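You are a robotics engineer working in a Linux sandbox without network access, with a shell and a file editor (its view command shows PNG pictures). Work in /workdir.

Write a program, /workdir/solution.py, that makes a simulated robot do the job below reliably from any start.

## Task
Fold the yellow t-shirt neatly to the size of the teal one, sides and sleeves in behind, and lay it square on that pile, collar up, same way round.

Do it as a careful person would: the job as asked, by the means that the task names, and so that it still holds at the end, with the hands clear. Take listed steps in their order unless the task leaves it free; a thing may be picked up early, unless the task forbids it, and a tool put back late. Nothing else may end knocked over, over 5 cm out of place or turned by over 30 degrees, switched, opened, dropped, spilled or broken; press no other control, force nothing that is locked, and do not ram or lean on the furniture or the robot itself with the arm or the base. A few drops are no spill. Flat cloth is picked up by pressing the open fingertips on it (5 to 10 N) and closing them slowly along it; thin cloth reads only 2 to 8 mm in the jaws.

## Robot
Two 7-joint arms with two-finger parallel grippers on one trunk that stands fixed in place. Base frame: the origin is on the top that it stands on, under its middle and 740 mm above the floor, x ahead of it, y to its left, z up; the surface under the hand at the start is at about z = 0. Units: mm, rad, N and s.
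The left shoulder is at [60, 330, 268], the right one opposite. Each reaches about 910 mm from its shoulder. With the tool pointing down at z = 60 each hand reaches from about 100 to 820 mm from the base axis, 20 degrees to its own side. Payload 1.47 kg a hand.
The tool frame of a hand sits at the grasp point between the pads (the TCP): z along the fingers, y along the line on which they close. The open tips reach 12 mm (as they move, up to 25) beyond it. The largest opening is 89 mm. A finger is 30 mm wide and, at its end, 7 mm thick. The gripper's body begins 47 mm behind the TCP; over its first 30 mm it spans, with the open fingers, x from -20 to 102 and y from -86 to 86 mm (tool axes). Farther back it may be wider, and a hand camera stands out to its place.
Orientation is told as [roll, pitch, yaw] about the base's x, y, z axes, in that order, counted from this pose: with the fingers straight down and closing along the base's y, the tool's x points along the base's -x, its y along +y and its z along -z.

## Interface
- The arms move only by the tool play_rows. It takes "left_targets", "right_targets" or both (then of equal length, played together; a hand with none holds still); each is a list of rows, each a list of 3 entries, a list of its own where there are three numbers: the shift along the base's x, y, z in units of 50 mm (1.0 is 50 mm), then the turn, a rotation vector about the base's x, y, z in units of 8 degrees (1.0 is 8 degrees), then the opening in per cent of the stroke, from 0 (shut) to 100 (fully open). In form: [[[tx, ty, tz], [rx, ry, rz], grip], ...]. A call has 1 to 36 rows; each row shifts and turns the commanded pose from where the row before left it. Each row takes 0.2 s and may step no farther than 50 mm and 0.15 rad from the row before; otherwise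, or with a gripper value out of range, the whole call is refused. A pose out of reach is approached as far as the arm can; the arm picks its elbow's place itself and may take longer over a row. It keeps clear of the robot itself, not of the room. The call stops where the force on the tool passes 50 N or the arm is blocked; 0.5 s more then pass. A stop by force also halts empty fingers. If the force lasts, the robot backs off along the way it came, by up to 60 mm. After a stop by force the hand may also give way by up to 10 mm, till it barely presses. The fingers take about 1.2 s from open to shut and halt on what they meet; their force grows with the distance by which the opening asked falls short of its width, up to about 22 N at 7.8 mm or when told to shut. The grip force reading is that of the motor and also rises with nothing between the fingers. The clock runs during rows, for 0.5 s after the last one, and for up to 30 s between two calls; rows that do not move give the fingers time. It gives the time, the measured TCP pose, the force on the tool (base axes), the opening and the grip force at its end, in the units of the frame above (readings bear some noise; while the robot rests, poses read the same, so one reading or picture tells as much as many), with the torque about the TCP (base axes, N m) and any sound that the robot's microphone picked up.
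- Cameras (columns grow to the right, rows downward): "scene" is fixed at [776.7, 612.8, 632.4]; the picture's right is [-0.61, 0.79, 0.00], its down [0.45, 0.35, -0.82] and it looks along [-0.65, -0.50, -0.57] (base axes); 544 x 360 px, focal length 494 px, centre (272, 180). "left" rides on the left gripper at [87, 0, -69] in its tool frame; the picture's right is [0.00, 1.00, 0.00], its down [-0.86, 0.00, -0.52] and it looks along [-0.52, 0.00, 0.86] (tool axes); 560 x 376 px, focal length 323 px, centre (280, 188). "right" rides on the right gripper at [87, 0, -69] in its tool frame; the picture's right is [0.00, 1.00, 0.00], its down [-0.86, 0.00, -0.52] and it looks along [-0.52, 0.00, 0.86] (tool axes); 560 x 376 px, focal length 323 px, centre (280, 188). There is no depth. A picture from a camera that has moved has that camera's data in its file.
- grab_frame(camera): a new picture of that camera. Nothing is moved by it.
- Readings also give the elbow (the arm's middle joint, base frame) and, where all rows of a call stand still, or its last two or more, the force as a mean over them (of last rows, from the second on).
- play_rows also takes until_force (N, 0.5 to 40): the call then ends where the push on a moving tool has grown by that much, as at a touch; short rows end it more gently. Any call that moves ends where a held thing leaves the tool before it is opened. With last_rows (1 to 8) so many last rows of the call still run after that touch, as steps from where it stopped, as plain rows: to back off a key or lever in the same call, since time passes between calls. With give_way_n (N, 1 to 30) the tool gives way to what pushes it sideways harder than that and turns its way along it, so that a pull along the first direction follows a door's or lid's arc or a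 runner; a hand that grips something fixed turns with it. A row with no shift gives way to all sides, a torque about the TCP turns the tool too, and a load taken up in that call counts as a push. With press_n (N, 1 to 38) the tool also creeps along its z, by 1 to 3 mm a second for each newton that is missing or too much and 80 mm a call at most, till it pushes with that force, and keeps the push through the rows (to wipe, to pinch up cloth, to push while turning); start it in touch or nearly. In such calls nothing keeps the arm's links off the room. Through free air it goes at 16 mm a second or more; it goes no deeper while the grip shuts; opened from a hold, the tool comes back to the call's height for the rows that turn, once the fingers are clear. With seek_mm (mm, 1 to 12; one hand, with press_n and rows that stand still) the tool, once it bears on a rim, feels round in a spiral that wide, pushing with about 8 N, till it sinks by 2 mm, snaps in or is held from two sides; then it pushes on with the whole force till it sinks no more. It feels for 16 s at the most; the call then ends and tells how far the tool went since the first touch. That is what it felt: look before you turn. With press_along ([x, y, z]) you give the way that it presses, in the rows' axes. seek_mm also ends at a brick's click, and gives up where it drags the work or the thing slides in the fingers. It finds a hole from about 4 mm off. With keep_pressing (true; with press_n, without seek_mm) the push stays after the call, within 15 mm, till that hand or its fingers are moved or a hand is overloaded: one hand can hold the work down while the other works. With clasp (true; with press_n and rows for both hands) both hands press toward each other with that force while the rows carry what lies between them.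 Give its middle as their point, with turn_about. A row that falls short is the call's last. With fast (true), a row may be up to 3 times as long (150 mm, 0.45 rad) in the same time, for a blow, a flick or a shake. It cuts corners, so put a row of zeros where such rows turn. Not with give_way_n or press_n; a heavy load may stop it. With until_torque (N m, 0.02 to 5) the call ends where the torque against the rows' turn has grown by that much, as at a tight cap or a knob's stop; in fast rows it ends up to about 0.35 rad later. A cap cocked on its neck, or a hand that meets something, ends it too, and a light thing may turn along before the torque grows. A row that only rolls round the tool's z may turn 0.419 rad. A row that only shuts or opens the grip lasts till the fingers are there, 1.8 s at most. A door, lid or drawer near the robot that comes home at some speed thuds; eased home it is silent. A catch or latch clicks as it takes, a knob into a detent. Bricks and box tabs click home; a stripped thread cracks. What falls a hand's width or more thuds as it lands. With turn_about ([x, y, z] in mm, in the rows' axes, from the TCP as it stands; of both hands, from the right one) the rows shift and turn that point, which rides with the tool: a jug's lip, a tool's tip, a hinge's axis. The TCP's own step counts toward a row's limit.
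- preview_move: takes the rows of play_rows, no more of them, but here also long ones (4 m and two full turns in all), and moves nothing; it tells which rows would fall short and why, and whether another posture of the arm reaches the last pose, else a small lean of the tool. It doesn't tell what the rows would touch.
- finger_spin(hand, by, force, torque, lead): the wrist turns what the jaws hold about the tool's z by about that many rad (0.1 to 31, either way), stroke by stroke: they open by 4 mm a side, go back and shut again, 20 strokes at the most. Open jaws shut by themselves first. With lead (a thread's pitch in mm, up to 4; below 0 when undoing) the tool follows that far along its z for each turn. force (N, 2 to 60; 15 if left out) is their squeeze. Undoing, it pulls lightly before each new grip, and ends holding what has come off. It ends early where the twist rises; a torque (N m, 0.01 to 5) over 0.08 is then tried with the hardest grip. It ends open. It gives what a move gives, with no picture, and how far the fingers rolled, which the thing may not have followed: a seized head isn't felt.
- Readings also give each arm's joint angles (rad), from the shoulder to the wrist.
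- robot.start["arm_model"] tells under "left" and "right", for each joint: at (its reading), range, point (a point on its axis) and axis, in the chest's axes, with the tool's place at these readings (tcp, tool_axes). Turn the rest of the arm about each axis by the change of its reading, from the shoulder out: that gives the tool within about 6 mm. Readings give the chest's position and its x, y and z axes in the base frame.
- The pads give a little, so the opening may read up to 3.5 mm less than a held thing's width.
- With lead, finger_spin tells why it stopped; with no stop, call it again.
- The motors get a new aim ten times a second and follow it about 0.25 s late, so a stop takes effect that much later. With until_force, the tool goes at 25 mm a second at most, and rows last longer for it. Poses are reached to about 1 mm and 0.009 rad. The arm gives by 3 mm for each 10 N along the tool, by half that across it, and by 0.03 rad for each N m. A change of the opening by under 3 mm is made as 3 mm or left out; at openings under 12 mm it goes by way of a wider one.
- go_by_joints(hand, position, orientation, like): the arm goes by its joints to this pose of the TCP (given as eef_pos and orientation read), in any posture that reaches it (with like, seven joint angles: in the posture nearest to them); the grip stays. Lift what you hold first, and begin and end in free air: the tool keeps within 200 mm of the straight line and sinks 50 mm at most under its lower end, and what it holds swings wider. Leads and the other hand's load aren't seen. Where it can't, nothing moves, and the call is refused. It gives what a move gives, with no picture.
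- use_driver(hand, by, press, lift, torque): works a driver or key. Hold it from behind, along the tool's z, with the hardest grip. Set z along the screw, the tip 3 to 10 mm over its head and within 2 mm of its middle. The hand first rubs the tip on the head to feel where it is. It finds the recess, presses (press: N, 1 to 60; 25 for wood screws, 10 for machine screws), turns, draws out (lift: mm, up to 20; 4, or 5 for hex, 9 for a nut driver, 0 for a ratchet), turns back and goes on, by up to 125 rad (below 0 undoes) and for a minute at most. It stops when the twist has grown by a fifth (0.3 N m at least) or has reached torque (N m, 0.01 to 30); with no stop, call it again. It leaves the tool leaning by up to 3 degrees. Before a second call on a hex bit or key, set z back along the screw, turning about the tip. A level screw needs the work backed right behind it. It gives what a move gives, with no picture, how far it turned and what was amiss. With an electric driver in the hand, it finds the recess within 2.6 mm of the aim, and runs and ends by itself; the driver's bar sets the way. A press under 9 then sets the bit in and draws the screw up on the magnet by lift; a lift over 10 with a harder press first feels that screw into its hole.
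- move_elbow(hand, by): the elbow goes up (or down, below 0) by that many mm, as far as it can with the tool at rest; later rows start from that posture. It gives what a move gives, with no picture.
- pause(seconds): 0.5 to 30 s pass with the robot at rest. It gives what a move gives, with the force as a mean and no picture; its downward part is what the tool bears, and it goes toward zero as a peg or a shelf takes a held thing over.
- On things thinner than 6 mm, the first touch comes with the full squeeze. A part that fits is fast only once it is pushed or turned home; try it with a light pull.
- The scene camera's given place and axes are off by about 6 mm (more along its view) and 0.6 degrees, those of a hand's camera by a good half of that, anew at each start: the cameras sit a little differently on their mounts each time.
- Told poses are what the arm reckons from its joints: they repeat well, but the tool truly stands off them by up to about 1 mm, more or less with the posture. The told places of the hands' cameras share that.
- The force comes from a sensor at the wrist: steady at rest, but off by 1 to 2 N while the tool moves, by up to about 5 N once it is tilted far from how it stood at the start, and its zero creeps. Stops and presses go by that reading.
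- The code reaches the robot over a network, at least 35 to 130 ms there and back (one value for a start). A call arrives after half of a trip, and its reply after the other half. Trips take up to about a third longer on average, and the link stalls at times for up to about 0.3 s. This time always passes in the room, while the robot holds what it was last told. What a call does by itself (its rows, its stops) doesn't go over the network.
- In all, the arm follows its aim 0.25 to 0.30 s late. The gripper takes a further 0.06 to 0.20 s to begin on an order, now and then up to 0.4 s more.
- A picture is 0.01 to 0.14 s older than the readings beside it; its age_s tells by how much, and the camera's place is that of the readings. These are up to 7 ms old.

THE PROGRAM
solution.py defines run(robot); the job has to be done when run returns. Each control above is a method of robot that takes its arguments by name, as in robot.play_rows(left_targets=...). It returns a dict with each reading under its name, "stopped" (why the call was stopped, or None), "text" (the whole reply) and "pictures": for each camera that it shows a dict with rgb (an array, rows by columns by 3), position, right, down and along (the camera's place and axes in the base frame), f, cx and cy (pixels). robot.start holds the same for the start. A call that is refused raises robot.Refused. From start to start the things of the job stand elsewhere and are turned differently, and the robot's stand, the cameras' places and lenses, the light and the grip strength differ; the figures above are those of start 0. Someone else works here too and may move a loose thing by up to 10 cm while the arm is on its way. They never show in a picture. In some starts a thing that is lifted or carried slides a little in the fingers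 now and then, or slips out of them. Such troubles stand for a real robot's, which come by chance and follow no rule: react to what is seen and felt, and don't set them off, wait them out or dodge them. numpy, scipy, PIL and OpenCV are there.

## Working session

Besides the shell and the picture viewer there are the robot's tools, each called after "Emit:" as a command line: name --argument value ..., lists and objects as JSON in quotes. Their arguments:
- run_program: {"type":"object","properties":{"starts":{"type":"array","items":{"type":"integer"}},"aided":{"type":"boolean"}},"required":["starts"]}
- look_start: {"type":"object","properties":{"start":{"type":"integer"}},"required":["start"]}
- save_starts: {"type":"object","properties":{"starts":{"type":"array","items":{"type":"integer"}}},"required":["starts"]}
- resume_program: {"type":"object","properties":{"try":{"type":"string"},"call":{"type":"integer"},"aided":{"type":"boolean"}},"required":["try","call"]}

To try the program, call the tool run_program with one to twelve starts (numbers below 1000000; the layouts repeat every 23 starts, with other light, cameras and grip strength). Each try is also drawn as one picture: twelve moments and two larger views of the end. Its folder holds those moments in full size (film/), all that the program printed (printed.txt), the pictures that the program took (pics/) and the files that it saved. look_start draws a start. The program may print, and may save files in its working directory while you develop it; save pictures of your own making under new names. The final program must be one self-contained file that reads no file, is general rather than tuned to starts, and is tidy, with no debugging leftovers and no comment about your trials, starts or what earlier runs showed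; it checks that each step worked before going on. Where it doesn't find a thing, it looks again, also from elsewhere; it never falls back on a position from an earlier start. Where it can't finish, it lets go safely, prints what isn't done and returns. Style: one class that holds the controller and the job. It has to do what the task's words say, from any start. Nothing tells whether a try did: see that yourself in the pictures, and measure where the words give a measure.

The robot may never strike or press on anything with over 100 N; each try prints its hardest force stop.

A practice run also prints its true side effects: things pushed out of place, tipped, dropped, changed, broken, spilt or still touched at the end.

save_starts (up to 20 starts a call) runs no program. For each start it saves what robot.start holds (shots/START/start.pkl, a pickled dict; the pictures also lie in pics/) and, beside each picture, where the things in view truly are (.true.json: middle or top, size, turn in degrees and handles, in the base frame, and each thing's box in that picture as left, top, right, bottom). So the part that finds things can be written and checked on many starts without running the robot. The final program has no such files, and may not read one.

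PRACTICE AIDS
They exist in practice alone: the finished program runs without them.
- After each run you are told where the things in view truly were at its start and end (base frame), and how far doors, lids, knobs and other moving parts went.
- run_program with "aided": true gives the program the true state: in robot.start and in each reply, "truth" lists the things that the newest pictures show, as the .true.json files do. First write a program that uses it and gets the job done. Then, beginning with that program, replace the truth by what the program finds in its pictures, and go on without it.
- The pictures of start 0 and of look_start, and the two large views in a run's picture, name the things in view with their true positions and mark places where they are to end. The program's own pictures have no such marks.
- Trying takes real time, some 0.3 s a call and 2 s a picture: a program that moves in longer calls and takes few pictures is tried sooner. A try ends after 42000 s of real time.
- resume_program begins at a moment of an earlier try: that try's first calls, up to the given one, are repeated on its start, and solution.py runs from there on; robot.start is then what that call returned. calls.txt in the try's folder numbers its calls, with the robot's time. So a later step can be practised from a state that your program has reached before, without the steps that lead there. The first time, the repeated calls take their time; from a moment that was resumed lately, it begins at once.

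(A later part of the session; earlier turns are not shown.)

```bash
cd /workdir; ls runs | tail -14; for s in 349 352; do echo == $s; grep -E "NOTE|plan span|REFUSED|took" runs/018_start$s/log.txt | cut -c1-210; done
```

```text
017_start342
017_start343
018_start346
018_start347
018_start349
018_start352
018_start353
018_start354
018_start356
018_start357
018_start358
018_start359
018_start362
018_start367
== 349
NOTE 1 spread score=-1564.0 hems=[0.0, 0.0] sleeves=[0.0, 0.0] front=0.0 misfit=inf ends=[] at (380-497j) 85
  took {'right': ((2-0j), 331, 34)}
NOTE 2 drawn score=444.64 ends=[(344.54+290.4j), (521.62-117.46j)]
  took {'right': ((-1-2j), 508, 34)}
NOTE 3 drawn score=427.81 ends=[(361.01+267.67j), (435.06-153.69j)]
  took {'right': ((-2+0j), 414, 34)}
NOTE 4 drawn score=453.62 ends=[(346.74+277.58j), (515.22-143.59j)]
  plan span 424 cost 2 at (510+120j) way 40 side -1 swap False
  took {'left': ((-3-3j), 291, 34), 'right': ((-2-3j), 492, 34)}
NOTE 5 spread score=356.0 hems=[1.0, 1.0] sleeves=[1.0, 0.0] front=0.0 misfit=151.84 ends=[(369.22+288.43j), (651.23-47.69j)] at (527+351j) -85
  plan span 282 cost 64 at (600+105j) way 30 side -1 swap False
  took {'left': ((1-1j), 709, 34), 'right': ((-3+0j), 426, 34)}
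NOTE 6 spread score=60.0 hems=[0.0, 0.0] sleeves=[0.0, 0.0] front=0.0 misfit=inf ends=[(527.73+225.93j), (666.49-14.65j)] at (632-7j) 67
  plan span 369 cost 1 at (585-90j) way -30 side -1 swap False
  took {'left': (0j, 470, 34), 'right': ((-6-2j), 344, 34)}
NOTE 7 spread score=360.0 hems=[0.0, 1.0] sleeves=[0.0, 1.0] front=1.0 misfit=108.79 ends=[(681.17+76.6j), (487.95-257.09j)] at (542-305j) 79
  plan span 342 cost 1 at (585+90j) way 30 side -1 swap False
  took {'left': ((1-6j), 369, 34), 'right': ((-0+2j), 423, 34)}
NOTE 8 spread score=800.0 hems=[1.0, 1.0] sleeves=[1.0, 1.0] front=0.0 misfit=41.23 ends=[(494.29+245.35j), (674.51-64.56j)] at (688+112j) -152
  plan span 282 cost 31 at (195+0j) way 180 side 1 swap False
  took {'left': ((-1-4j), 336, 34), 'right': ((-1+4j), 337, 34)}
NOTE 9 spread score=1100.0 hems=[1.0, 1.0] sleeves=[1.0, 1.0] front=0.0 misfit=13.49 ends=[(194.78+143.88j), (193.55-141.42j)] at (603-13j) 179
  took {'left': ((-2-0j), 231, 24), 'right': ((-2+4j), 671, 28)}
NOTE 10 fold had=[1.0] folds=[1.0] misfit=10.6 box=[287.48, 437.13] at (601-30j) 176
  took {'left': ((-2+2j), 681, 28), 'right': ((-0-0j), 214, 24)}
NOTE 11 fold had=[1.0, -1.0] folds=[1.0, -1.0] misfit=9.9 box=[201.61, 431.57] at (603+12j) -178
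  took {'left': ((-2+2j), 274, 24), 'right': ((-0-0j), 280, 24)}
NOTE 12 fold had=[1.0, -1.0, 0.0] folds=[1.0, -1.0, 0.0] misfit=10.78 box=[206.73, 226.51] at (601+18j) -174
  took {'left': ((-3-4j), 401, 50), 'right': ((-4-3j), 411, 45)}
NOTE 13 pile low=[-6.53, -5.43] high=[17.09, 6.8] printed=(-2.87+54.3j) size=(208.92+238.83j) turn=0.95 fill=0.91 flaw=23.63 at (445-239j) 0
NOTE 14 spread score=-248.0 hems=[0.0, 0.0] sleeves=[0.0, 0.0] front=0.0 misfit=inf ends=[] at (601-336j) -140
NOTE 15 hitch the fingers caught no cloth 
NOTE 16 spread score=-404.0 hems=[0.0, 0.0] sleeves=[0.0, 0.0] front=0.0 misfit=inf ends=[] at (416-578j) 96
  took {'left': ((-1+2j), 653, 34)}
NOTE 17 drawn score=338.52 ends=[(675.57+110.43j), (386.67-66j)]
  took {'right': ((-1-4j), 420, 34)}
NOTE 18 drawn score=493.21 ends=[(354.56+276j), (389.84-215.95j)]
  plan span 463 cost 2 at (555+0j) way -10 side -1 swap False
  took {'left': ((-5-6j), 299, 34), 'right': ((-0-0j), 349, 34)}
NOTE 19 spread score=628.0 hems=[1.0, 0.0] sleeves=[1.0, 1.0] front=0.0 misfit=134.14 ends=[(596.36+234.96j), (512.69-236.44j)] at (388+218j) -53
  plan span 461 cost 2 at (570-90j) way -30 side -1 swap False
  took {'left': ((-2-4j), 591, 34), 'right': ((-3+3j), 371, 34)}
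NOTE 20 spread score=844.0 hems=[1.0, 1.0] sleeves=[1.0, 1.0] front=1.0 misfit=104.57 ends=[(690.43+116.68j), (451.36-297.13j)] at (685-151j) 152
  plan span 282 cost 57 at (615+45j) way 20 side -1 swap False
  took {'left': ((1-3j), 341, 34), 'right': ((-4+0j), 299, 34)}
NOTE 21 spread score=1180.0 hems=[1.0, 1.0] sleeves=[1.0, 1.0] front=0.0 misfit=8.95 ends=[(565.71+176.01j), (662.49-89j)] at (228-113j) 21
  took {'left': ((-3+3j), 747, 24), 'right': ((1+2j), 363, 28)}
NOTE 22 fold had=[1.0] folds=[1.0] misfit=15.02 box=[340.59, 440.28] at (235-129j) 25
  took {'left': (-4j, 502, 24), 'right': (-0j, 504, 28)}
NOTE 23 fold had=[1.0, -1.0] folds=[1.0, -1.0] misfit=10.48 box=[195.19, 439.33] at (250-153j) 30
NOTE 24 hitch the fingers caught no cloth 
NOTE 25 fold had=[1.0, -1.0, 0.0] folds=[1.0, -1.0] misfit=18.35 box=[194.19, 430.42] at (245-151j) 29
  took {'left': ((4+3j), 568, 29), 'right': ((2+4j), 681, 29)}
NOTE 26 fold had=[1.0, -1.0, 0.0] folds=[1.0, -1.0, 0.0] misfit=9.8 box=[205.85, 232.86] at (248-149j) 28
  took {'left': ((2-1j), 464, 45), 'right': ((2+4j), 478, 47)}
NOTE 27 end 
== 352
NOTE 1 spread score=-1644.0 hems=[0.0, 0.0] sleeves=[0.0, 0.0] front=0.0 misfit=inf ends=[] at (459-284j) 138
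  took {'right': ((4-3j), 226, 34)}
NOTE 2 drawn score=450.67 ends=[(630.77+77.68j), (182.18+34.53j)]
  took {'left': ((-4+2j), 320, 34)}
NOTE 3 drawn score=486.09 ends=[(653.97+174.08j), (220.2-45.3j)]
  plan span 456 cost 17 at (330+195j) way 140 side 1 swap False
  took {'left': ((-7-1j), 614, 34), 'right': ((-2-3j), 327, 34)}
NOTE 4 spread score=580.0 hems=[1.0, 1.0] sleeves=[1.0, 0.0] front=0.0 misfit=216.6 ends=[(482.24+375.02j), (178.46+14.81j)] at (90+148j) 15
  plan span 282 cost 183 at (540+150j) way 20 side -1 swap False
  took {'left': (0j, 411, 34), 'right': ((3-1j), 665, 34)}
NOTE 5 spread score=744.0 hems=[1.0, 1.0] sleeves=[1.0, 1.0] front=0.0 misfit=16.05 ends=[(490.81+282.31j), (587.18+16.96j)] at (164+12j) 20
  took {'left': ((-3-3j), 631, 24), 'right': ((4-2j), 358, 28)}
NOTE 6 fold had=[1.0] folds=[1.0] misfit=27.78 box=[332.92, 439.43] at (193-20j) 26
  took {'left': ((2+4j), 425, 24), 'right': ((-5+4j), 563, 28)}
NOTE 7 fold had=[1.0, -1.0] folds=[1.0, -1.0] misfit=19.52 box=[187.22, 448.26] at (193-45j) 30
  took {'left': ((-5-1j), 495, 24), 'right': ((-4+0j), 694, 24)}
NOTE 8 fold had=[1.0, -1.0, 0.0] folds=[1.0, -1.0, 0.0] misfit=17.21 box=[196.94, 222.85] at (189-46j) 30
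  took {'left': ((-5-1j), 349, 48), 'right': ((-5-0j), 490, 45)}
NOTE 9 pile low=[-0.02, -11.58] high=[24.95, 1.91] printed=(17.27+57.22j) size=(206.58+242j) turn=4.74 fill=0.9 flaw=24.97 at (549+165j) 162
NOTE 10 spread score=-276.0 hems=[0.0, 0.0] sleeves=[0.0, 0.0] front=0.0 misfit=inf ends=[] at (611+337j) -41
  took {'left': ((2-1j), 412, 34)}
NOTE 11 hitch the cloth slipped from the left hand 
NOTE 12 spread score=-280.0 hems=[0.0, 0.0] sleeves=[0.0, 0.0] front=0.0 misfit=inf ends=[] at (611+337j) -41
  took {'left': ((1-3j), 413, 34)}
NOTE 13 drawn score=336.76 ends=[(362.93+355.69j), (333.31+20.23j)]
  took {'left': ((-2-2j), 413, 34)}
NOTE 14 drawn score=491.12 ends=[(668.61+169.09j), (200.67+20j)]
  plan span 461 cost 18 at (330+195j) way 140 side 1 swap False
  took {'left': ((-8-1j), 630, 34), 'right': ((-2+4j), 377, 34)}
NOTE 15 spread score=616.0 hems=[0.0, 1.0] sleeves=[1.0, 1.0] front=0.0 misfit=184.73 ends=[(484.28+378.05j), (176.6+13.55j)] at (587+210j) -178
  plan span 462 cost 29 at (300+225j) way 140 side 1 swap False
  took {'left': ((-8+1j), 433, 34), 'right': ((3+1j), 512, 34)}
NOTE 16 spread score=860.0 hems=[1.0, 1.0] sleeves=[1.0, 1.0] front=1.0 misfit=67.74 ends=[(452.42+407.22j), (148.15+43.26j)] at (209+329j) -41
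  plan span 282 cost 200 at (210+150j) way 150 side 1 swap False
  took {'left': ((-8-2j), 602, 34), 'right': ((4-0j), 455, 34)}
NOTE 17 spread score=1096.0 hems=[1.0, 1.0] sleeves=[1.0, 1.0] front=0.0 misfit=9.26 ends=[(278.44+272.81j), (138.31+28.46j)] at (584-33j) 154
  took {'left': ((-1-3j), 241, 24), 'right': ((-6+4j), 717, 28)}
NOTE 18 fold had=[1.0] folds=[1.0] misfit=8.27 box=[331.35, 443.41] at (579-47j) 151
  took {'left': ((-0-0j), 335, 24), 'right': ((6-3j), 340, 28)}
NOTE 19 fold had=[1.0, -1.0] folds=[1.0, -1.0] misfit=23.74 box=[218.4, 439.98] at (585-31j) 153
  took {'left': ((4+4j), 195, 24), 'right': ((4+4j), 444, 24)}
NOTE 20 fold had=[1.0, -1.0, 0.0] folds=[1.0, -1.0, 0.0] misfit=30.37 box=[227.76, 227.37] at (592-20j) 160
  took {'left': (4j, 405, 45), 'right': ((-1+5j), 412, 56)}
NOTE 21 pile low=[-25.89, 1.37] high=[14.11, 10.67] printed=(-13.37+67.17j) size=(217.34+236.12j) turn=4.18 fill=0.9 flaw=40.0 at (441+306j) -11
NOTE 22 spread score=-228.0 hems=[0.0, 0.0] sleeves=[0.0, 0.0] front=0.0 misfit=inf ends=[] at (578+240j) 92
  took {'left': ((-2-6j), 499, 34)}
NOTE 23 drawn score=340.6 ends=[(668.7+178.2j), (396.4-26.4j)]
  took {'left': ((-1+2j), 490, 34)}
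NOTE 24 drawn score=472.04 ends=[(669.21+184.79j), (313.34-125.34j)]
  plan span 442 cost 13 at (330+195j) way 140 side 1 swap False
  took {'left': ((-8-1j), 626, 34), 'right': ((-0-0j), 326, 34)}
NOTE 25 spread score=652.0 hems=[0.0, 1.0] sleeves=[1.0, 1.0] front=0.0 misfit=160.37 ends=[(477.56+369.51j), (182.77+19.81j)] at (593+165j) -178
  plan span 460 cost 32 at (300+240j) way 130 side 1 swap False
  took {'left': ((-8-1j), 417, 34), 'right': ((4-1j), 497, 34)}
NOTE 26 end 
```

```bash
cd /workdir && for s in 357 367; do echo == $s; grep -E "NOTE|plan span|REFUSED|took" runs/018_start$s/log.txt | cut -c1-210; done; cat /tmp/seq.py /tmp/tops.py
```

```text
== 357
NOTE 1 spread score=-2224.0 hems=[0.0, 0.0] sleeves=[0.0, 0.0] front=0.0 misfit=inf ends=[] at (390-286j) 126
  took {'left': ((-2-1j), 386, 34)}
NOTE 2 drawn score=423.17 ends=[(493.69+276.67j), (335.61-115.87j)]
  took {'right': ((3-1j), 349, 34)}
NOTE 3 drawn score=444.99 ends=[(398.54+273.51j), (434.77-170j)]
  plan span 415 cost 11 at (495-45j) way -50 side -1 swap False
  took {'left': ((-2+2j), 343, 34), 'right': ((4-1j), 407, 34)}
NOTE 4 spread score=448.0 hems=[1.0, 1.0] sleeves=[0.0, 1.0] front=0.0 misfit=140.99 ends=[(660.07+92.45j), (330-184.35j)] at (376-225j) 60
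  plan span 282 cost 136 at (585+135j) way 30 side -1 swap False
  took {'left': ((-2-2j), 414, 34), 'right': ((2+2j), 748, 34)}
NOTE 5 spread score=208.0 hems=[0.0, 0.0] sleeves=[0.0, 0.0] front=0.0 misfit=inf ends=[(513.17+256.36j), (654.52+13.97j)] at (242-91j) 33
  plan span 405 cost 17 at (300+195j) way 140 side 1 swap False
  took {'left': ((-2-0j), 467, 34), 'right': ((-3+8j), 331, 34)}
NOTE 6 spread score=712.0 hems=[1.0, 1.0] sleeves=[1.0, 0.0] front=0.0 misfit=114.06 ends=[(435.56+355.28j), (166.55+32.2j)] at (142+35j) 30
  plan span 282 cost 134 at (585+135j) way 30 side -1 swap False
  took {'left': (0j, 376, 34), 'right': ((2-1j), 694, 34)}
NOTE 7 spread score=464.0 hems=[1.0, 1.0] sleeves=[0.0, 1.0] front=0.0 misfit=33.08 ends=[(512.98+255.01j), (654.26+12.14j)] at (231-80j) 32
  plan span 282 cost 134 at (585+135j) way 30 side -1 swap False
  took {'left': ((-2-0j), 461, 34), 'right': ((1-2j), 706, 34)}
NOTE 8 spread score=496.0 hems=[1.0, 1.0] sleeves=[0.0, 1.0] front=0.0 misfit=28.3 ends=[(512.34+254.74j), (653.19+12.35j)] at (252-96j) 35
  plan span 282 cost 134 at (585+135j) way 30 side -1 swap False
  took {'left': ((-5+5j), 466, 34), 'right': ((2-1j), 719, 34)}
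NOTE 9 spread score=488.0 hems=[1.0, 1.0] sleeves=[0.0, 0.0] front=0.0 misfit=27.26 ends=[(513.18+256.41j), (654.98+12.53j)] at (242-73j) 31
  took {'left': ((-1-4j), 692, 24), 'right': ((4-1j), 425, 28)}
NOTE 10 fold had=[1.0] folds=[1.0] misfit=34.02 box=[296.73, 425.27] at (269-81j) 34
  took {'left': ((-3+7j), 457, 24), 'right': ((-3+2j), 525, 28)}
NOTE 11 fold had=[1.0, -1.0] folds=[1.0, -1.0] misfit=39.71 box=[211.05, 420.45] at (292-103j) 41
  took {'left': ((-1-7j), 526, 24), 'right': ((2-1j), 729, 24)}
NOTE 12 fold had=[1.0, -1.0, 0.0] folds=[1.0, -1.0, 0.0] misfit=30.93 box=[226.09, 225.69] at (277-100j) 34
  took {'left': ((-0+5j), 430, 49), 'right': ((-2+4j), 532, 45)}
NOTE 13 pile low=[-15.6, -9.36] high=[17.67, 16.53] printed=(-18.83+41.94j) size=(215.79+255.2j) turn=2.27 fill=0.88 flaw=33.28 at (360+258j) -176
NOTE 14 spread score=-672.0 hems=[0.0, 0.0] sleeves=[0.0, 0.0] front=0.0 misfit=inf ends=[] at (358+428j) -22
NOTE 15 hitch the fingers caught no cloth 
NOTE 16 spread score=-696.0 hems=[0.0, 0.0] sleeves=[0.0, 0.0] front=0.0 misfit=inf ends=[] at (360+428j) -22
NOTE 17 hitch stopped in row 1 (left hand): the arm was blocked (arm near the robot's body); the commanded pose is now the measured one 
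NOTE 18 spread score=-688.0 hems=[0.0, 0.0] sleeves=[0.0, 0.0] front=0.0 misfit=inf ends=[] at (359+428j) -22
NOTE 19 hitch the fingers caught no cloth 
NOTE 20 spread score=-692.0 hems=[0.0, 0.0] sleeves=[0.0, 0.0] front=0.0 misfit=inf ends=[] at (360+428j) -22
NOTE 21 hitch the fingers found nothing to press on 
NOTE 22 spread score=-680.0 hems=[0.0, 0.0] sleeves=[0.0, 0.0] front=0.0 misfit=inf ends=[] at (357+428j) -22
NOTE 23 hitch the fingers found nothing to press on 
NOTE 24 spread score=-700.0 hems=[0.0, 0.0] sleeves=[0.0, 0.0] front=0.0 misfit=inf ends=[] at (360+428j) -22
  took {'left': ((-4-1j), 247, 34)}
NOTE 25 drawn score=309.9 ends=[(679.08+94.38j), (370.67+64j)]
  took {'left': ((-0-0j), 409, 34)}
NOTE 26 drawn score=463.19 ends=[(486.4+272.93j), (269.52-136.35j)]
  plan span 433 cost 9 at (315+120j) way 150 side 1 swap False
  took {'left': ((-1+2j), 430, 34), 'right': ((-0+4j), 285, 34)}
NOTE 27 spread score=800.0 hems=[1.0, 1.0] sleeves=[1.0, 1.0] front=0.0 misfit=85.1 ends=[(426.84+312.72j), (205.03-73.54j)] at (201+194j) -33
  plan span 282 cost 138 at (585+135j) way 30 side -1 swap False
  took {'left': ((2-0j), 638, 34), 'right': ((5+3j), 455, 34)}
NOTE 28 spread score=1112.0 hems=[1.0, 1.0] sleeves=[1.0, 1.0] front=0.0 misfit=9.35 ends=[(513.23+257.94j), (653.33+12.74j)] at (230-58j) 29
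  took {'left': ((1-10j), 679, 24), 'right': ((1+2j), 392, 28)}
NOTE 29 fold had=[1.0] folds=[1.0] misfit=12.75 box=[292.39, 437.56] at (235-64j) 30
  took {'left': ((-1+3j), 450, 24), 'right': ((-4+0j), 537, 28)}
NOTE 30 fold had=[1.0, -1.0] folds=[1.0, -1.0] misfit=8.31 box=[194.15, 434.69] at (250-89j) 34
  took {'left': ((3-2j), 519, 24), 'right': ((3+1j), 727, 24)}
NOTE 31 end 
== 367
NOTE 1 spread score=-1728.0 hems=[0.0, 0.0] sleeves=[0.0, 0.0] front=0.0 misfit=inf ends=[] at (295-200j) 45
  took {'right': ((6-0j), 274, 34)}
NOTE 2 drawn score=434.88 ends=[(376.76-287.33j), (339.96+145.99j)]
  took {'left': (2j, 335, 34)}
NOTE 3 drawn score=431.47 ends=[(384.93+289.64j), (314.09-135.97j)]
  took {'right': ((4+1j), 320, 34)}
NOTE 4 drawn score=455.77 ends=[(378.27-279.24j), (326.84+173.61j)]
  plan span 426 cost 106 at (150-60j) way -150 side 1 swap False
  took {'left': ((-1+7j), 309, 34), 'right': ((4-2j), 322, 34)}
NOTE 5 hitch the left hand fell short 
NOTE 6 spread score=-356.0 hems=[0.0, 0.0] sleeves=[0.0, 0.0] front=0.0 misfit=inf ends=[] at (421-212j) 53
  took {'right': ((4-0j), 332, 34)}
NOTE 7 drawn score=466.7 ends=[(384.8-286j), (274.25+167.42j)]
  plan span 437 cost 108 at (165+270j) way 170 side 1 swap False
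  took {'left': ((2+4j), 269, 34), 'right': ((-0-2j), 328, 34)}
NOTE 8 spread score=380.0 hems=[1.0, 0.0] sleeves=[1.0, 0.0] front=0.0 misfit=142.51 ends=[(204.05+492.54j), (125.72+48j)] at (23+56j) 73
  plan span 240 cost 35 at (120+0j) way 180 side 1 swap False
  took {'left': ((8+1j), 305, 34), 'right': ((-0+4j), 384, 34)}
NOTE 9 spread score=40.0 hems=[0.0, 0.0] sleeves=[0.0, 0.0] front=0.0 misfit=inf ends=[(120.87+127.67j), (119.83-125.75j)] at (-90+166j) -77
  plan span 342 cost 133 at (105-15j) way -150 side 1 swap False
  took {'left': ((-6+1j), 201, 34), 'right': ((4-4j), 492, 34)}
NOTE 10 hitch the left hand fell short 
NOTE 11 spread score=296.0 hems=[0.0, 0.0] sleeves=[0.0, 0.0] front=0.0 misfit=inf ends=[] at (631+212j) -152
  took {'right': ((6+6j), 332, 34)}
NOTE 12 drawn score=468.34 ends=[(381.2-280.4j), (364.97+187.66j)]
  plan span 438 cost 105 at (165+270j) way 170 side 1 swap False
  took {'left': ((-1+6j), 337, 34), 'right': ((4+2j), 325, 34)}
NOTE 13 spread score=360.0 hems=[1.0, 1.0] sleeves=[1.0, 0.0] front=0.0 misfit=155.7 ends=[(203.55+490.68j), (126.38+50.47j)] at (-82+143j) 20
  plan span 282 cost 192 at (285-135j) way -110 side 1 swap True
  took {'left': ((-6+2j), 215, 34), 'right': ((6+0j), 584, 34)}
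NOTE 14 spread score=288.0 hems=[0.0, 0.0] sleeves=[0.0, 0.0] front=0.0 misfit=inf ends=[(153.27-89.43j), (416.78-183.72j)] at (179-364j) 65
  plan span 239 cost 38 at (120+0j) way 180 side 1 swap False
  took {'left': ((4-5j), 512, 34), 'right': ((2-4j), 379, 34)}
NOTE 15 spread score=72.0 hems=[0.0, 0.0] sleeves=[0.0, 0.0] front=0.0 misfit=inf ends=[(121+127.63j), (120.9-128.04j)] at (155-136j) 145
  plan span 363 cost 120 at (90+15j) way 150 side 1 swap False
  took {'left': ((6+2j), 557, 34), 'right': ((4+0j), 196, 34)}
NOTE 16 hitch the left hand fell short 
NOTE 17 spread score=-288.0 hems=[0.0, 0.0] sleeves=[0.0, 0.0] front=0.0 misfit=inf ends=[] at (484+147j) -61
  took {'left': ((-4+2j), 372, 34)}
NOTE 18 drawn score=440.21 ends=[(384.88+301.63j), (407.6-138j)]
  took {'left': ((4+1j), 583, 34)}
NOTE 19 drawn score=464.35 ends=[(373.05+272j), (326.41-190j)]
  plan span 434 cost 110 at (165+270j) way 170 side 1 swap False
  took {'left': ((-0+2j), 318, 34), 'right': ((4+1j), 301, 34)}
NOTE 20 spread score=568.0 hems=[1.0, 0.0] sleeves=[1.0, 1.0] front=0.0 misfit=124.62 ends=[(204+491.71j), (125.9+48.83j)] at (277+65j) 120
  plan span 372 cost 121 at (90+15j) way 150 side 1 swap False
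  plan span 372 cost 125 at (90-15j) way -150 side 1 swap False
  plan span 372 cost 126 at (90-15j) way -150 side 1 swap False
  plan span 372 cost 130 at (90+15j) way 150 side 1 swap False
  plan span 372 cost 150 at (195-435j) way -50 side -1 swap False
  plan span 372 cost 160 at (120+315j) way 180 side 1 swap False
  plan span 306 cost 116 at (60+0j) way -160 side 1 swap False
  took {'left': (-0j, 217, 34), 'right': ((6-3j), 716, 34)}
NOTE 21 hitch the left hand fell short 
NOTE 22 spread score=808.0 hems=[1.0, 1.0] sleeves=[0.0, 1.0] front=1.0 misfit=13.73 ends=[] at (463-91j) 123
  took {'right': ((1-3j), 253, 34)}
NOTE 23 drawn score=520.26 ends=[(368.96-299.01j), (275.05+212.7j)]
  plan span 490 cost 114 at (180+240j) way 170 side 1 swap False
  took {'left': ((-1+6j), 245, 34), 'right': ((6-3j), 311, 34)}
NOTE 24 spread score=664.0 hems=[1.0, 0.0] sleeves=[1.0, 1.0] front=1.0 misfit=198.01 ends=[(222.47+485.02j), (137.76-3.67j)] at (368+63j) 130
  plan span 451 cost 126 at (195-435j) way -50 side -1 swap False
  plan span 451 cost 127 at (120+285j) way 180 side 1 swap False
  took {'left': ((-2-8j), 420, 34), 'right': ((4+4j), 328, 34)}
NOTE 25 spread score=824.0 hems=[1.0, 1.0] sleeves=[1.0, 1.0] front=0.0 misfit=90.2 ends=[(120.17+515.94j), (119.67+52.6j)] at (-34+294j) 2
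  plan span 282 cost 170 at (285+135j) way 110 side 1 swap True
NOTE 26 end 
import cv2,numpy as np,sys
run,s=sys.argv[1:3]; ns=eval(sys.argv[3])
ims=[cv2.resize(cv2.imread(f'/workdir/runs/{run}_start{s}/note{n:02d}.png'),(400,400),interpolation=cv2.INTER_AREA) for n in ns]
ims+=[ims[0]*0]*(-len(ims)%4)
cv2.imwrite('/tmp/s.png',np.vstack([np.hstack(ims[i:i+4]) for i in range(0,len(ims),4)]))
import sys,glob,re,cv2,numpy as np
run=sys.argv[1]; starts=sys.argv[2:]
ims=[]
for s in starts:
    d=f'/workdir/runs/{run}_start{s}'
    L=open(d+'/log.txt').read()
    m=re.findall(r'NOTE (\d+) pile',L)
    if not m: continue
    z=np.load(f'{d}/view{int(m[-1]):02d}.npz'); o,t,size=z['pile']
    u,v=np.meshgrid(np.arange(-140,140,.75),np.arange(-160,160,.75)); w=o+t*(-u*-1+1j*v)
    k=(w-(-200-900j))/2
    im=cv2.remap(z['rgb'],k.imag.astype(np.float32),k.real.astype(np.float32),cv2.INTER_CUBIC)[...,::-1].copy()
    cv2.rectangle(im,(int((140-94.5)/.75),int((160-114.5)/.75)),(int((140+94.5)/.75),int((160+114.5)/.75)),(255,0,0),1)
    cv2.putText(im,s,(5,20),0,.7,(255,255,255),2); ims.append(im)
ims+=[ims[0]*0]*(-len(ims)%4)
cv2.imwrite('/tmp/s.png',np.vstack([np.hstack(ims[i:i+4]) for i in range(0,len(ims),4)]))
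```

```bash
cd /workdir && for s in 346 347 353 354 356 358 359 362; do echo == $s; grep -E "NOTE|plan span" runs/018_start$s/log.txt | cut -c1-200; done; python3 /tmp/tops.py 018 346 347 353 354 356 358 359 362 349 357 352
```

```text
== 346
NOTE 1 spread score=-1888.0 hems=[0.0, 0.0] sleeves=[0.0, 0.0] front=0.0 misfit=inf ends=[] at (600-78j) -177
NOTE 2 drawn score=448.18 ends=[(439.18-285.61j), (315.56+145.19j)]
NOTE 3 drawn score=481.24 ends=[(437.77+270j), (309.46-193.82j)]
  plan span 451 cost 31 at (195-255j) way -170 side 1 swap False
NOTE 4 spread score=360.0 hems=[1.0, 1.0] sleeves=[1.0, 0.0] front=0.0 misfit=162.88 ends=[(154.6-25.01j), (234.97-485.71j)] at (3-424j) 52
  plan span 282 cost 113 at (165+0j) way 180 side 1 swap False
NOTE 5 spread score=588.0 hems=[1.0, 1.0] sleeves=[1.0, 1.0] front=0.0 misfit=18.54 ends=[(163.97+141.86j), (165.55-141.08j)] at (565-14j) 176
NOTE 6 fold had=[1.0] folds=[1.0] misfit=11.95 box=[283.38, 426.15] at (573-27j) 175
NOTE 7 fold had=[1.0, -1.0] folds=[1.0, -1.0] misfit=9.28 box=[199.62, 417.24] at (578-9j) 178
NOTE 8 fold had=[1.0, -1.0, 0.0] folds=[1.0, -1.0, 0.0] misfit=9.14 box=[204.61, 202.46] at (580-6j) 179
NOTE 9 pile low=[-9.66, 7.45] high=[9.94, -6.35] printed=(14.76+60.01j) size=(206+213.33j) turn=-0.39 fill=0.91 flaw=19.6 at (445-223j) 0
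NOTE 10 end home=[(367.81+267.75j), (98.27+0j)] at (372+268j) 7
== 347
NOTE 1 spread score=-2328.0 hems=[0.0, 0.0] sleeves=[0.0, 0.0] front=0.0 misfit=inf ends=[] at (302+376j) -115
NOTE 2 drawn score=425.52 ends=[(505.74+278j), (434.6-141.53j)]
NOTE 3 drawn score=475.85 ends=[(359.29+293.76j), (422.3-177.9j)]
  plan span 446 cost 1 at (570+15j) way 10 side -1 swap False
NOTE 4 spread score=472.0 hems=[0.0, 1.0] sleeves=[1.0, 1.0] front=0.0 misfit=142.45 ends=[(531.35+243.04j), (611.3-211.44j)] at (456-192j) 61
  plan span 382 cost 3 at (570+45j) way 20 side -1 swap False
NOTE 5 spread score=808.0 hems=[1.0, 1.0] sleeves=[1.0, 1.0] front=1.0 misfit=120.91 ends=[(502.99+232.56j), (637.93-141.45j)] at (681+78j) -160
  plan span 282 cost 61 at (615+45j) way 20 side -1 swap False
NOTE 6 spread score=1396.0 hems=[1.0, 1.0] sleeves=[1.0, 1.0] front=0.0 misfit=6.85 ends=[(566.63+177.78j), (662.42-88.38j)] at (230-99j) 19
NOTE 7 fold had=[1.0] folds=[1.0] misfit=6.5 box=[342.38, 440.59] at (238-112j) 21
NOTE 8 fold had=[1.0, -1.0] folds=[1.0, -1.0] misfit=12.22 box=[188.27, 439.18] at (237-122j) 23
NOTE 9 fold had=[1.0, -1.0, 0.0] folds=[1.0, -1.0, 0.0] misfit=7.87 box=[199.64, 221.38] at (247-119j) 19
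NOTE 10 pile low=[-1.93, -0.77] high=[9.82, 3.02] printed=(15.89+55.98j) size=(199.13+229.53j) turn=-1.09 fill=0.91 flaw=15.89 at (322+147j) -160
NOTE 11 end home=[(313.93-189.43j), (-67.71+0j)] at (327-191j) -165
== 353
NOTE 1 spread score=-1340.0 hems=[0.0, 0.0] sleeves=[0.0, 0.0] front=0.0 misfit=inf ends=[] at (591-280j) 144
NOTE 2 drawn score=451.67 ends=[(311.25-253.58j), (265.18+195.73j)]
NOTE 3 drawn score=518.17 ends=[(500.3+289.13j), (295.52-186.86j)]
  plan span 488 cost 6 at (360+180j) way 140 side 1 swap False
NOTE 4 spread score=632.0 hems=[1.0, 0.0] sleeves=[1.0, 1.0] front=0.0 misfit=131.35 ends=[(520.42+371.07j), (198.55-12j)] at (369-31j) 91
  plan span 406 cost 10 at (525-15j) way -40 side -1 swap False
NOTE 5 spread score=660.0 hems=[1.0, 1.0] sleeves=[1.0, 1.0] front=1.0 misfit=52.47 ends=[(661.44+147.31j), (390.45-175.9j)] at (646-59j) 146
  plan span 282 cost 109 at (585+135j) way 30 side -1 swap False
NOTE 6 spread score=1256.0 hems=[1.0, 1.0] sleeves=[1.0, 1.0] front=0.0 misfit=10.57 ends=[(513.47+256.38j), (655.35+12.89j)] at (232-67j) 30
NOTE 7 fold had=[1.0] folds=[1.0] misfit=9.74 box=[334.86, 441.02] at (237-67j) 31
NOTE 8 fold had=[1.0, -1.0] folds=[1.0, -1.0] misfit=17.77 box=[185.43, 445.8] at (250-95j) 35
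NOTE 9 fold had=[1.0, -1.0, 0.0] folds=[1.0, -1.0, 0.0] misfit=14.83 box=[182.89, 226.42] at (259-104j) 38
NOTE 10 pile low=[4.47, -8.49] high=[11.92, 13.18] printed=(10.29+58.8j) size=(194+249.7j) turn=-1.28 fill=0.91 flaw=21.67 at (338+266j) -179
NOTE 11 end home=[(567.72+173.46j), (25.55+0j)] at (571+183j) -55
== 354
NOTE 1 spread score=-1864.0 hems=[0.0, 0.0] sleeves=[0.0, 0.0] front=0.0 misfit=inf ends=[] at (649-168j) 168
NOTE 2 drawn score=439.22 ends=[(345.03-292.99j), (294.65+143.33j)]
NOTE 3 drawn score=465.65 ends=[(666.67+114.64j), (239.83-71.49j)]
  plan span 436 cost 3 at (525-60j) way -40 side -1 swap False
NOTE 4 spread score=304.0 hems=[0.0, 0.0] sleeves=[0.0, 0.0] front=0.0 misfit=inf ends=[(670.25+113.14j), (380.24-232.11j)] at (426-296j) 48
  plan span 348 cost 4 at (315+180j) way 140 side 1 swap False
NOTE 5 spread score=460.0 hems=[0.0, 0.0] sleeves=[1.0, 1.0] front=1.0 misfit=119.05 ends=[(432.15+319.66j), (199.15+40.44j)] at (401-107j) 90
  plan span 433 cost 9 at (555-45j) way -40 side -1 swap False
NOTE 6 spread score=1024.0 hems=[1.0, 1.0] sleeves=[1.0, 1.0] front=1.0 misfit=22.13 ends=[(698.6+127.65j), (411.32-217.2j)] at (633-124j) 139
  plan span 282 cost 50 at (315+120j) way 110 side 1 swap True
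NOTE 7 spread score=896.0 hems=[1.0, 1.0] sleeves=[1.0, 1.0] front=1.0 misfit=12.49 ends=[(444.98+166.96j), (182.54+70.79j)] at (476-261j) 112
  plan span 282 cost 37 at (180+0j) way 180 side 1 swap False
NOTE 8 spread score=1404.0 hems=[1.0, 1.0] sleeves=[1.0, 1.0] front=0.0 misfit=8.56 ends=[(179.13+143.6j), (177.57-142.1j)] at (572-31j) 175
NOTE 9 fold had=[1.0] folds=[1.0] misfit=18.1 box=[337.71, 434.96] at (569-33j) 175
NOTE 10 fold had=[1.0, -1.0] folds=[1.0, -1.0] misfit=20.46 box=[191.94, 435.43] at (569-14j) 176
NOTE 11 fold had=[1.0, -1.0, 0.0] folds=[1.0, -1.0, 0.0] misfit=10.23 box=[191.62, 226.61] at (567-13j) 177
NOTE 12 pile low=[-8.61, -10.13] high=[2.34, 3.04] printed=(-2.54+52.84j) size=(199.14+241.5j) turn=-0.1 fill=0.93 flaw=13.17 at (478+230j) -11
NOTE 13 end home=[(473.1+234.71j), (47.02+0j)] at (480+224j) -43
== 356
NOTE 1 spread score=-2064.0 hems=[0.0, 0.0] sleeves=[0.0, 0.0] front=0.0 misfit=inf ends=[] at (219+301j) 20
NOTE 2 drawn score=415.96 ends=[(504.7+264.87j), (368.02-128j)]
NOTE 3 drawn score=440.62 ends=[(353.54+281.03j), (489.77-138j)]
  plan span 411 cost 14 at (240-285j) way -170 side 1 swap False
NOTE 4 spread score=484.0 hems=[1.0, 1.0] sleeves=[1.0, 0.0] front=1.0 misfit=146.18 ends=[(203.23-74.87j), (277.05-495.39j)] at (119-477j) 63
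  plan span 282 cost 39 at (180+0j) way 180 side 1 swap False
NOTE 5 spread score=484.0 hems=[1.0, 1.0] sleeves=[0.0, 1.0] front=0.0 misfit=44.56 ends=[(179.15+142.62j), (177.65-141.92j)] at (567+66j) -173
  plan span 282 cost 35 at (180+0j) way 180 side 1 swap False
NOTE 6 spread score=552.0 hems=[1.0, 1.0] sleeves=[0.0, 1.0] front=0.0 misfit=27.29 ends=[(178.77+141.5j), (180.05-141.95j)] at (578+58j) -171
  plan span 282 cost 35 at (180+0j) way 180 side 1 swap False
NOTE 7 spread score=444.0 hems=[1.0, 1.0] sleeves=[0.0, 1.0] front=0.0 misfit=35.12 ends=[(179.47+142.33j), (179.9-142.3j)] at (593+12j) 180
  plan span 282 cost 35 at (180+0j) way 180 side 1 swap False
NOTE 8 spread score=324.0 hems=[0.0, 0.0] sleeves=[0.0, 0.0] front=0.0 misfit=inf ends=[(178.97+141.43j), (180-141.93j)] at (589+23j) -178
  plan span 414 cost 28 at (165-315j) way 180 side 1 swap False
NOTE 9 spread score=452.0 hems=[1.0, 1.0] sleeves=[0.0, 1.0] front=0.0 misfit=143.46 ends=[(165.62-102.35j), (164.1-528.4j)] at (22-119j) -56
  plan span 379 cost 32 at (195-315j) way 180 side 1 swap False
NOTE 10 spread score=392.0 hems=[1.0, 1.0] sleeves=[0.0, 1.0] front=0.0 misfit=83.28 ends=[(196.2-118.83j), (193.85-512.09j)] at (203-70j) -75
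NOTE 11 drawn score=495.77 ends=[(349.45+297.15j), (486.38-179.33j)]
  plan span 466 cost 10 at (240-270j) way -170 side 1 swap False
NOTE 12 spread score=656.0 hems=[0.0, 1.0] sleeves=[1.0, 1.0] front=1.0 misfit=180.1 ends=[(198.03-32.98j), (281.28-507.3j)] at (436-99j) -130
  plan span 472 cost 19 at (165-315j) way 180 side 1 swap False
NOTE 13 spread score=892.0 hems=[1.0, 1.0] sleeves=[1.0, 1.0] front=0.0 misfit=80.86 ends=[(165.85-70.55j), (165.17-558.23j)] at (27-319j) -0
  plan span 282 cost 55 at (315-120j) way -110 side 1 swap True
NOTE 14 spread score=932.0 hems=[1.0, 1.0] sleeves=[1.0, 0.0] front=1.0 misfit=15.57 ends=[(181.04-71.98j), (445.32-166.12j)] at (472+254j) -112
  plan span 282 cost 42 at (180+0j) way 180 side 1 swap False
NOTE 15 spread score=1052.0 hems=[1.0, 1.0] sleeves=[1.0, 1.0] front=0.0 misfit=10.28 ends=[(179.77+142.9j), (181.75-140.65j)] at (583+11j) -179
NOTE 16 fold had=[1.0] folds=[1.0] misfit=8.33 box=[289.39, 442.79] at (580+8j) -180
NOTE 17 fold had=[1.0, -1.0] folds=[1.0, -1.0] misfit=11.91 box=[206.43, 437.48] at (574+64j) -171
NOTE 18 fold had=[1.0, -1.0, 0.0] folds=[1.0, -1.0, 0.0] misfit=13.3 box=[203.77, 212.81] at (577+74j) -168
NOTE 19 pile low=[-9.36, -1.14] high=[7.36, -2.26] printed=(2.68+53.82j) size=(200+223.4j) turn=-0.0 fill=0.91 flaw=16.72 at (400+291j) 0
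NOTE 20 end home=[(393.12+774.26j), (86.79+0j)] at (397+772j) -4
== 358
NOTE 1 spread score=-1968.0 hems=[0.0, 0.0] sleeves=[0.0, 0.0] front=0.0 misfit=inf ends=[] at (819-5j) 159
NOTE 2 drawn score=437.65 ends=[(691.33+100.61j), (270-17.78j)]
NOTE 3 drawn score=431.89 ends=[(689.91+103.13j), (306.67-96j)]
NOTE 4 drawn score=489.13 ends=[(359.91-275.87j), (416.26+210j)]
  plan span 459 cost 2 at (300+90j) way 170 side 1 swap False
NOTE 5 spread score=836.0 hems=[1.0, 1.0] sleeves=[1.0, 1.0] front=0.0 misfit=102.22 ends=[(341.97+324.69j), (260.49-143.25j)] at (175+110j) -11
  plan span 282 cost 65 at (600+120j) way 30 side -1 swap False
NOTE 6 spread score=1116.0 hems=[1.0, 1.0] sleeves=[1.0, 1.0] front=0.0 misfit=6.98 ends=[(527.12+240.47j), (668.76-3.25j)] at (251-77j) 30
NOTE 7 fold had=[1.0] folds=[1.0] misfit=8.87 box=[283.8, 440.94] at (248-70j) 28
NOTE 8 fold had=[1.0, -1.0] folds=[1.0, -1.0] misfit=8.87 box=[184.66, 439.66] at (273-114j) 35
NOTE 9 fold had=[1.0, -1.0, 0.0] folds=[1.0, -1.0, 0.0] misfit=11.2 box=[188.02, 225.11] at (274-120j) 37
NOTE 10 pile low=[4.68, -27.01] high=[50.5, -4.98] printed=(22.48+34.72j) size=(234.79+233.43j) turn=-11.33 fill=0.79 flaw=50.5 at (364+246j) -179
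NOTE 11 spread score=-1828.0 hems=[0.0, 0.0] sleeves=[0.0, 0.0] front=0.0 misfit=inf ends=[] at (484+593j) -100
NOTE 12 drawn score=443.95 ends=[(689.97+101.04j), (274.18-54.54j)]
NOTE 13 drawn score=503.11 ends=[(370.85-295.62j), (387.64+207.21j)]
  plan span 473 cost 2 at (300+105j) way 170 side 1 swap False
NOTE 14 spread score=560.0 hems=[1.0, 0.0] sleeves=[1.0, 1.0] front=1.0 misfit=200.07 ends=[(342.67+345.37j), (258.59-135.05j)] at (482-34j) 136
  plan span 456 cost 2 at (555-30j) way -40 side -1 swap False
NOTE 15 spread score=792.0 hems=[1.0, 1.0] sleeves=[1.0, 1.0] front=1.0 misfit=104.38 ends=[(704.27+149.08j), (405.6-208.34j)] at (659-151j) 140
  plan span 282 cost 67 at (600+120j) way 30 side -1 swap False
NOTE 16 spread score=920.0 hems=[1.0, 1.0] sleeves=[1.0, 1.0] front=0.0 misfit=16.3 ends=[(529.18+241.21j), (671.03-3.89j)] at (256-79j) 30
NOTE 17 fold had=[1.0] folds=[1.0] misfit=12.25 box=[328.38, 431.84] at (266-80j) 31
NOTE 18 fold had=[1.0, -1.0] folds=[1.0, -1.0] misfit=12.96 box=[182.57, 435.47] at (278-103j) 34
NOTE 19 fold had=[1.0, -1.0, 0.0] folds=[1.0, -1.0, 0.0] misfit=12.04 box=[186.38, 223.52] at (282-104j) 34
NOTE 20 pile low=[2.39, -17.78] high=[6.32, 0.54] printed=(3.67+44.95j) size=(188.56+244.86j) turn=0.86 fill=0.92 flaw=18.31 at (365+245j) -178
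NOTE 21 end home=[(777.29+334.9j), (26.94+0j)] at (780+329j) -63
== 359
NOTE 1 spread score=-1648.0 hems=[0.0, 0.0] sleeves=[0.0, 0.0] front=0.0 misfit=inf ends=[] at (772+433j) -176
NOTE 2 drawn score=442.81 ends=[(500.21+279.19j), (386.1-148.67j)]
NOTE 3 drawn score=448.61 ends=[(353.09+271.7j), (507.58-149.47j)]
  plan span 419 cost 1 at (510+45j) way 20 side -1 swap False
NOTE 4 spread score=412.0 hems=[1.0, 0.0] sleeves=[1.0, 0.0] front=0.0 misfit=107.06 ends=[(435.59+249.11j), (583.98-159.04j)] at (643+299j) -129
  plan span 257 cost 4 at (255+0j) way 180 side 1 swap False
NOTE 5 spread score=60.0 hems=[0.0, 0.0] sleeves=[0.0, 0.0] front=0.0 misfit=inf ends=[(256.07+134.1j), (256.34-133.9j)] at (292+123j) -145
  plan span 395 cost 13 at (255+90j) way 160 side 1 swap False
NOTE 6 spread score=452.0 hems=[1.0, 0.0] sleeves=[1.0, 0.0] front=0.0 misfit=118.5 ends=[(322.97+274.14j), (188.51-94.84j)] at (153-96j) 62
  plan span 279 cost 8 at (240-45j) way -160 side 1 swap False
NOTE 7 spread score=136.0 hems=[0.0, 0.0] sleeves=[0.0, 0.0] front=0.0 misfit=inf ends=[(192.31+86.03j), (287.88-175.6j)] at (8-191j) 32
  plan span 399 cost 14 at (255+105j) way 160 side 1 swap False
NOTE 8 spread score=488.0 hems=[1.0, 1.0] sleeves=[0.0, 1.0] front=0.0 misfit=101.94 ends=[(325.29+299.61j), (184.51-89.23j)] at (315+304j) -90
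  plan span 282 cost 26 at (240-15j) way -170 side 1 swap False
NOTE 9 spread score=52.0 hems=[0.0, 0.0] sleeves=[0.0, 0.0] front=0.0 misfit=inf ends=[(216.59+126.32j), (261.98-153.57j)] at (294+110j) -147
  plan span 395 cost 13 at (255-90j) way -160 side 1 swap False
NOTE 10 spread score=524.0 hems=[1.0, 1.0] sleeves=[1.0, 0.0] front=0.0 misfit=120.82 ends=[(185.55+100.21j), (325.25-280.56j)] at (297-310j) 89
NOTE 11 drawn score=486.95 ends=[(351.82+279.21j), (502.44-183.85j)]
  plan span 457 cost 1 at (555+0j) way 10 side -1 swap False
NOTE 12 spread score=808.0 hems=[1.0, 1.0] sleeves=[1.0, 1.0] front=0.0 misfit=74.18 ends=[(515.5+233.01j), (596.34-232.31j)] at (695+25j) -168
  plan span 282 cost 21 at (240-15j) way -170 side 1 swap False
NOTE 13 spread score=1268.0 hems=[1.0, 1.0] sleeves=[1.0, 1.0] front=0.0 misfit=10.04 ends=[(215.69+124.45j), (264.3-153.68j)] at (640+60j) -170
NOTE 14 fold had=[1.0] folds=[1.0] misfit=8.38 box=[344.21, 443.89] at (645+44j) -173
NOTE 15 fold had=[1.0, -1.0] folds=[1.0, -1.0] misfit=9.95 box=[197.52, 433.6] at (644+77j) -169
NOTE 16 fold had=[1.0, -1.0, 0.0] folds=[1.0, -1.0, 0.0] misfit=10.34 box=[206.5, 235.03] at (639+75j) -167
NOTE 17 pile low=[-6.52, -0.09] high=[7.87, 14.39] printed=(-2.77+59.48j) size=(206.66+244.9j) turn=-0.65 fill=0.92 flaw=14.48 at (400+288j) 0
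NOTE 18 end home=[(446.99+634.28j), (72.95+0j)] at (451+631j) -17
== 362
NOTE 1 spread score=-2176.0 hems=[0.0, 0.0] sleeves=[0.0, 0.0] front=0.0 misfit=inf ends=[] at (506-202j) 142
NOTE 2 drawn score=446.81 ends=[(512.55+286.97j), (318.45-115.48j)]
NOTE 3 drawn score=490.73 ends=[(306.7-262j), (376.97+223.68j)]
  plan span 461 cost 6 at (345+195j) way 140 side 1 swap False
NOTE 4 spread score=420.0 hems=[1.0, 1.0] sleeves=[0.0, 1.0] front=0.0 misfit=163.05 ends=[(498.25+378j), (192.6+11.84j)] at (369+461j) -87
  plan span 282 cost 103 at (165+0j) way 180 side 1 swap False
NOTE 5 spread score=260.0 hems=[0.0, 0.0] sleeves=[0.0, 0.0] front=0.0 misfit=inf ends=[(163.4+143.64j), (164.13-140.6j)] at (400-192j) 106
  plan span 443 cost 16 at (345+210j) way 140 side 1 swap False
NOTE 6 spread score=832.0 hems=[1.0, 1.0] sleeves=[1.0, 1.0] front=1.0 misfit=82.38 ends=[(492.75+385.8j), (198.86+34.7j)] at (235+318j) -42
  plan span 282 cost 99 at (165+0j) way 180 side 1 swap False
NOTE 7 spread score=1276.0 hems=[1.0, 1.0] sleeves=[1.0, 0.0] front=0.0 misfit=7.14 ends=[(162.1+141.73j), (163.55-139.85j)] at (567-5j) 178
NOTE 8 fold had=[1.0] folds=[1.0] misfit=7.47 box=[335.25, 441.41] at (567-8j) 179
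NOTE 9 fold had=[1.0, -1.0] folds=[1.0, -1.0] misfit=7.14 box=[192.01, 441.8] at (565+34j) -175
NOTE 10 fold had=[1.0, -1.0, 0.0] folds=[1.0, -1.0, 0.0] misfit=7.55 box=[203.55, 233.31] at (563+38j) -174
NOTE 11 pile low=[-10.45, -11.02] high=[10.45, 5.51] printed=(2.73+53.55j) size=(210+245.33j) turn=-0.0 fill=0.93 flaw=20.9 at (440+249j) 0
NOTE 12 end home=[(491.6+235.18j), (48.33+0j)] at (497+232j) -42
```

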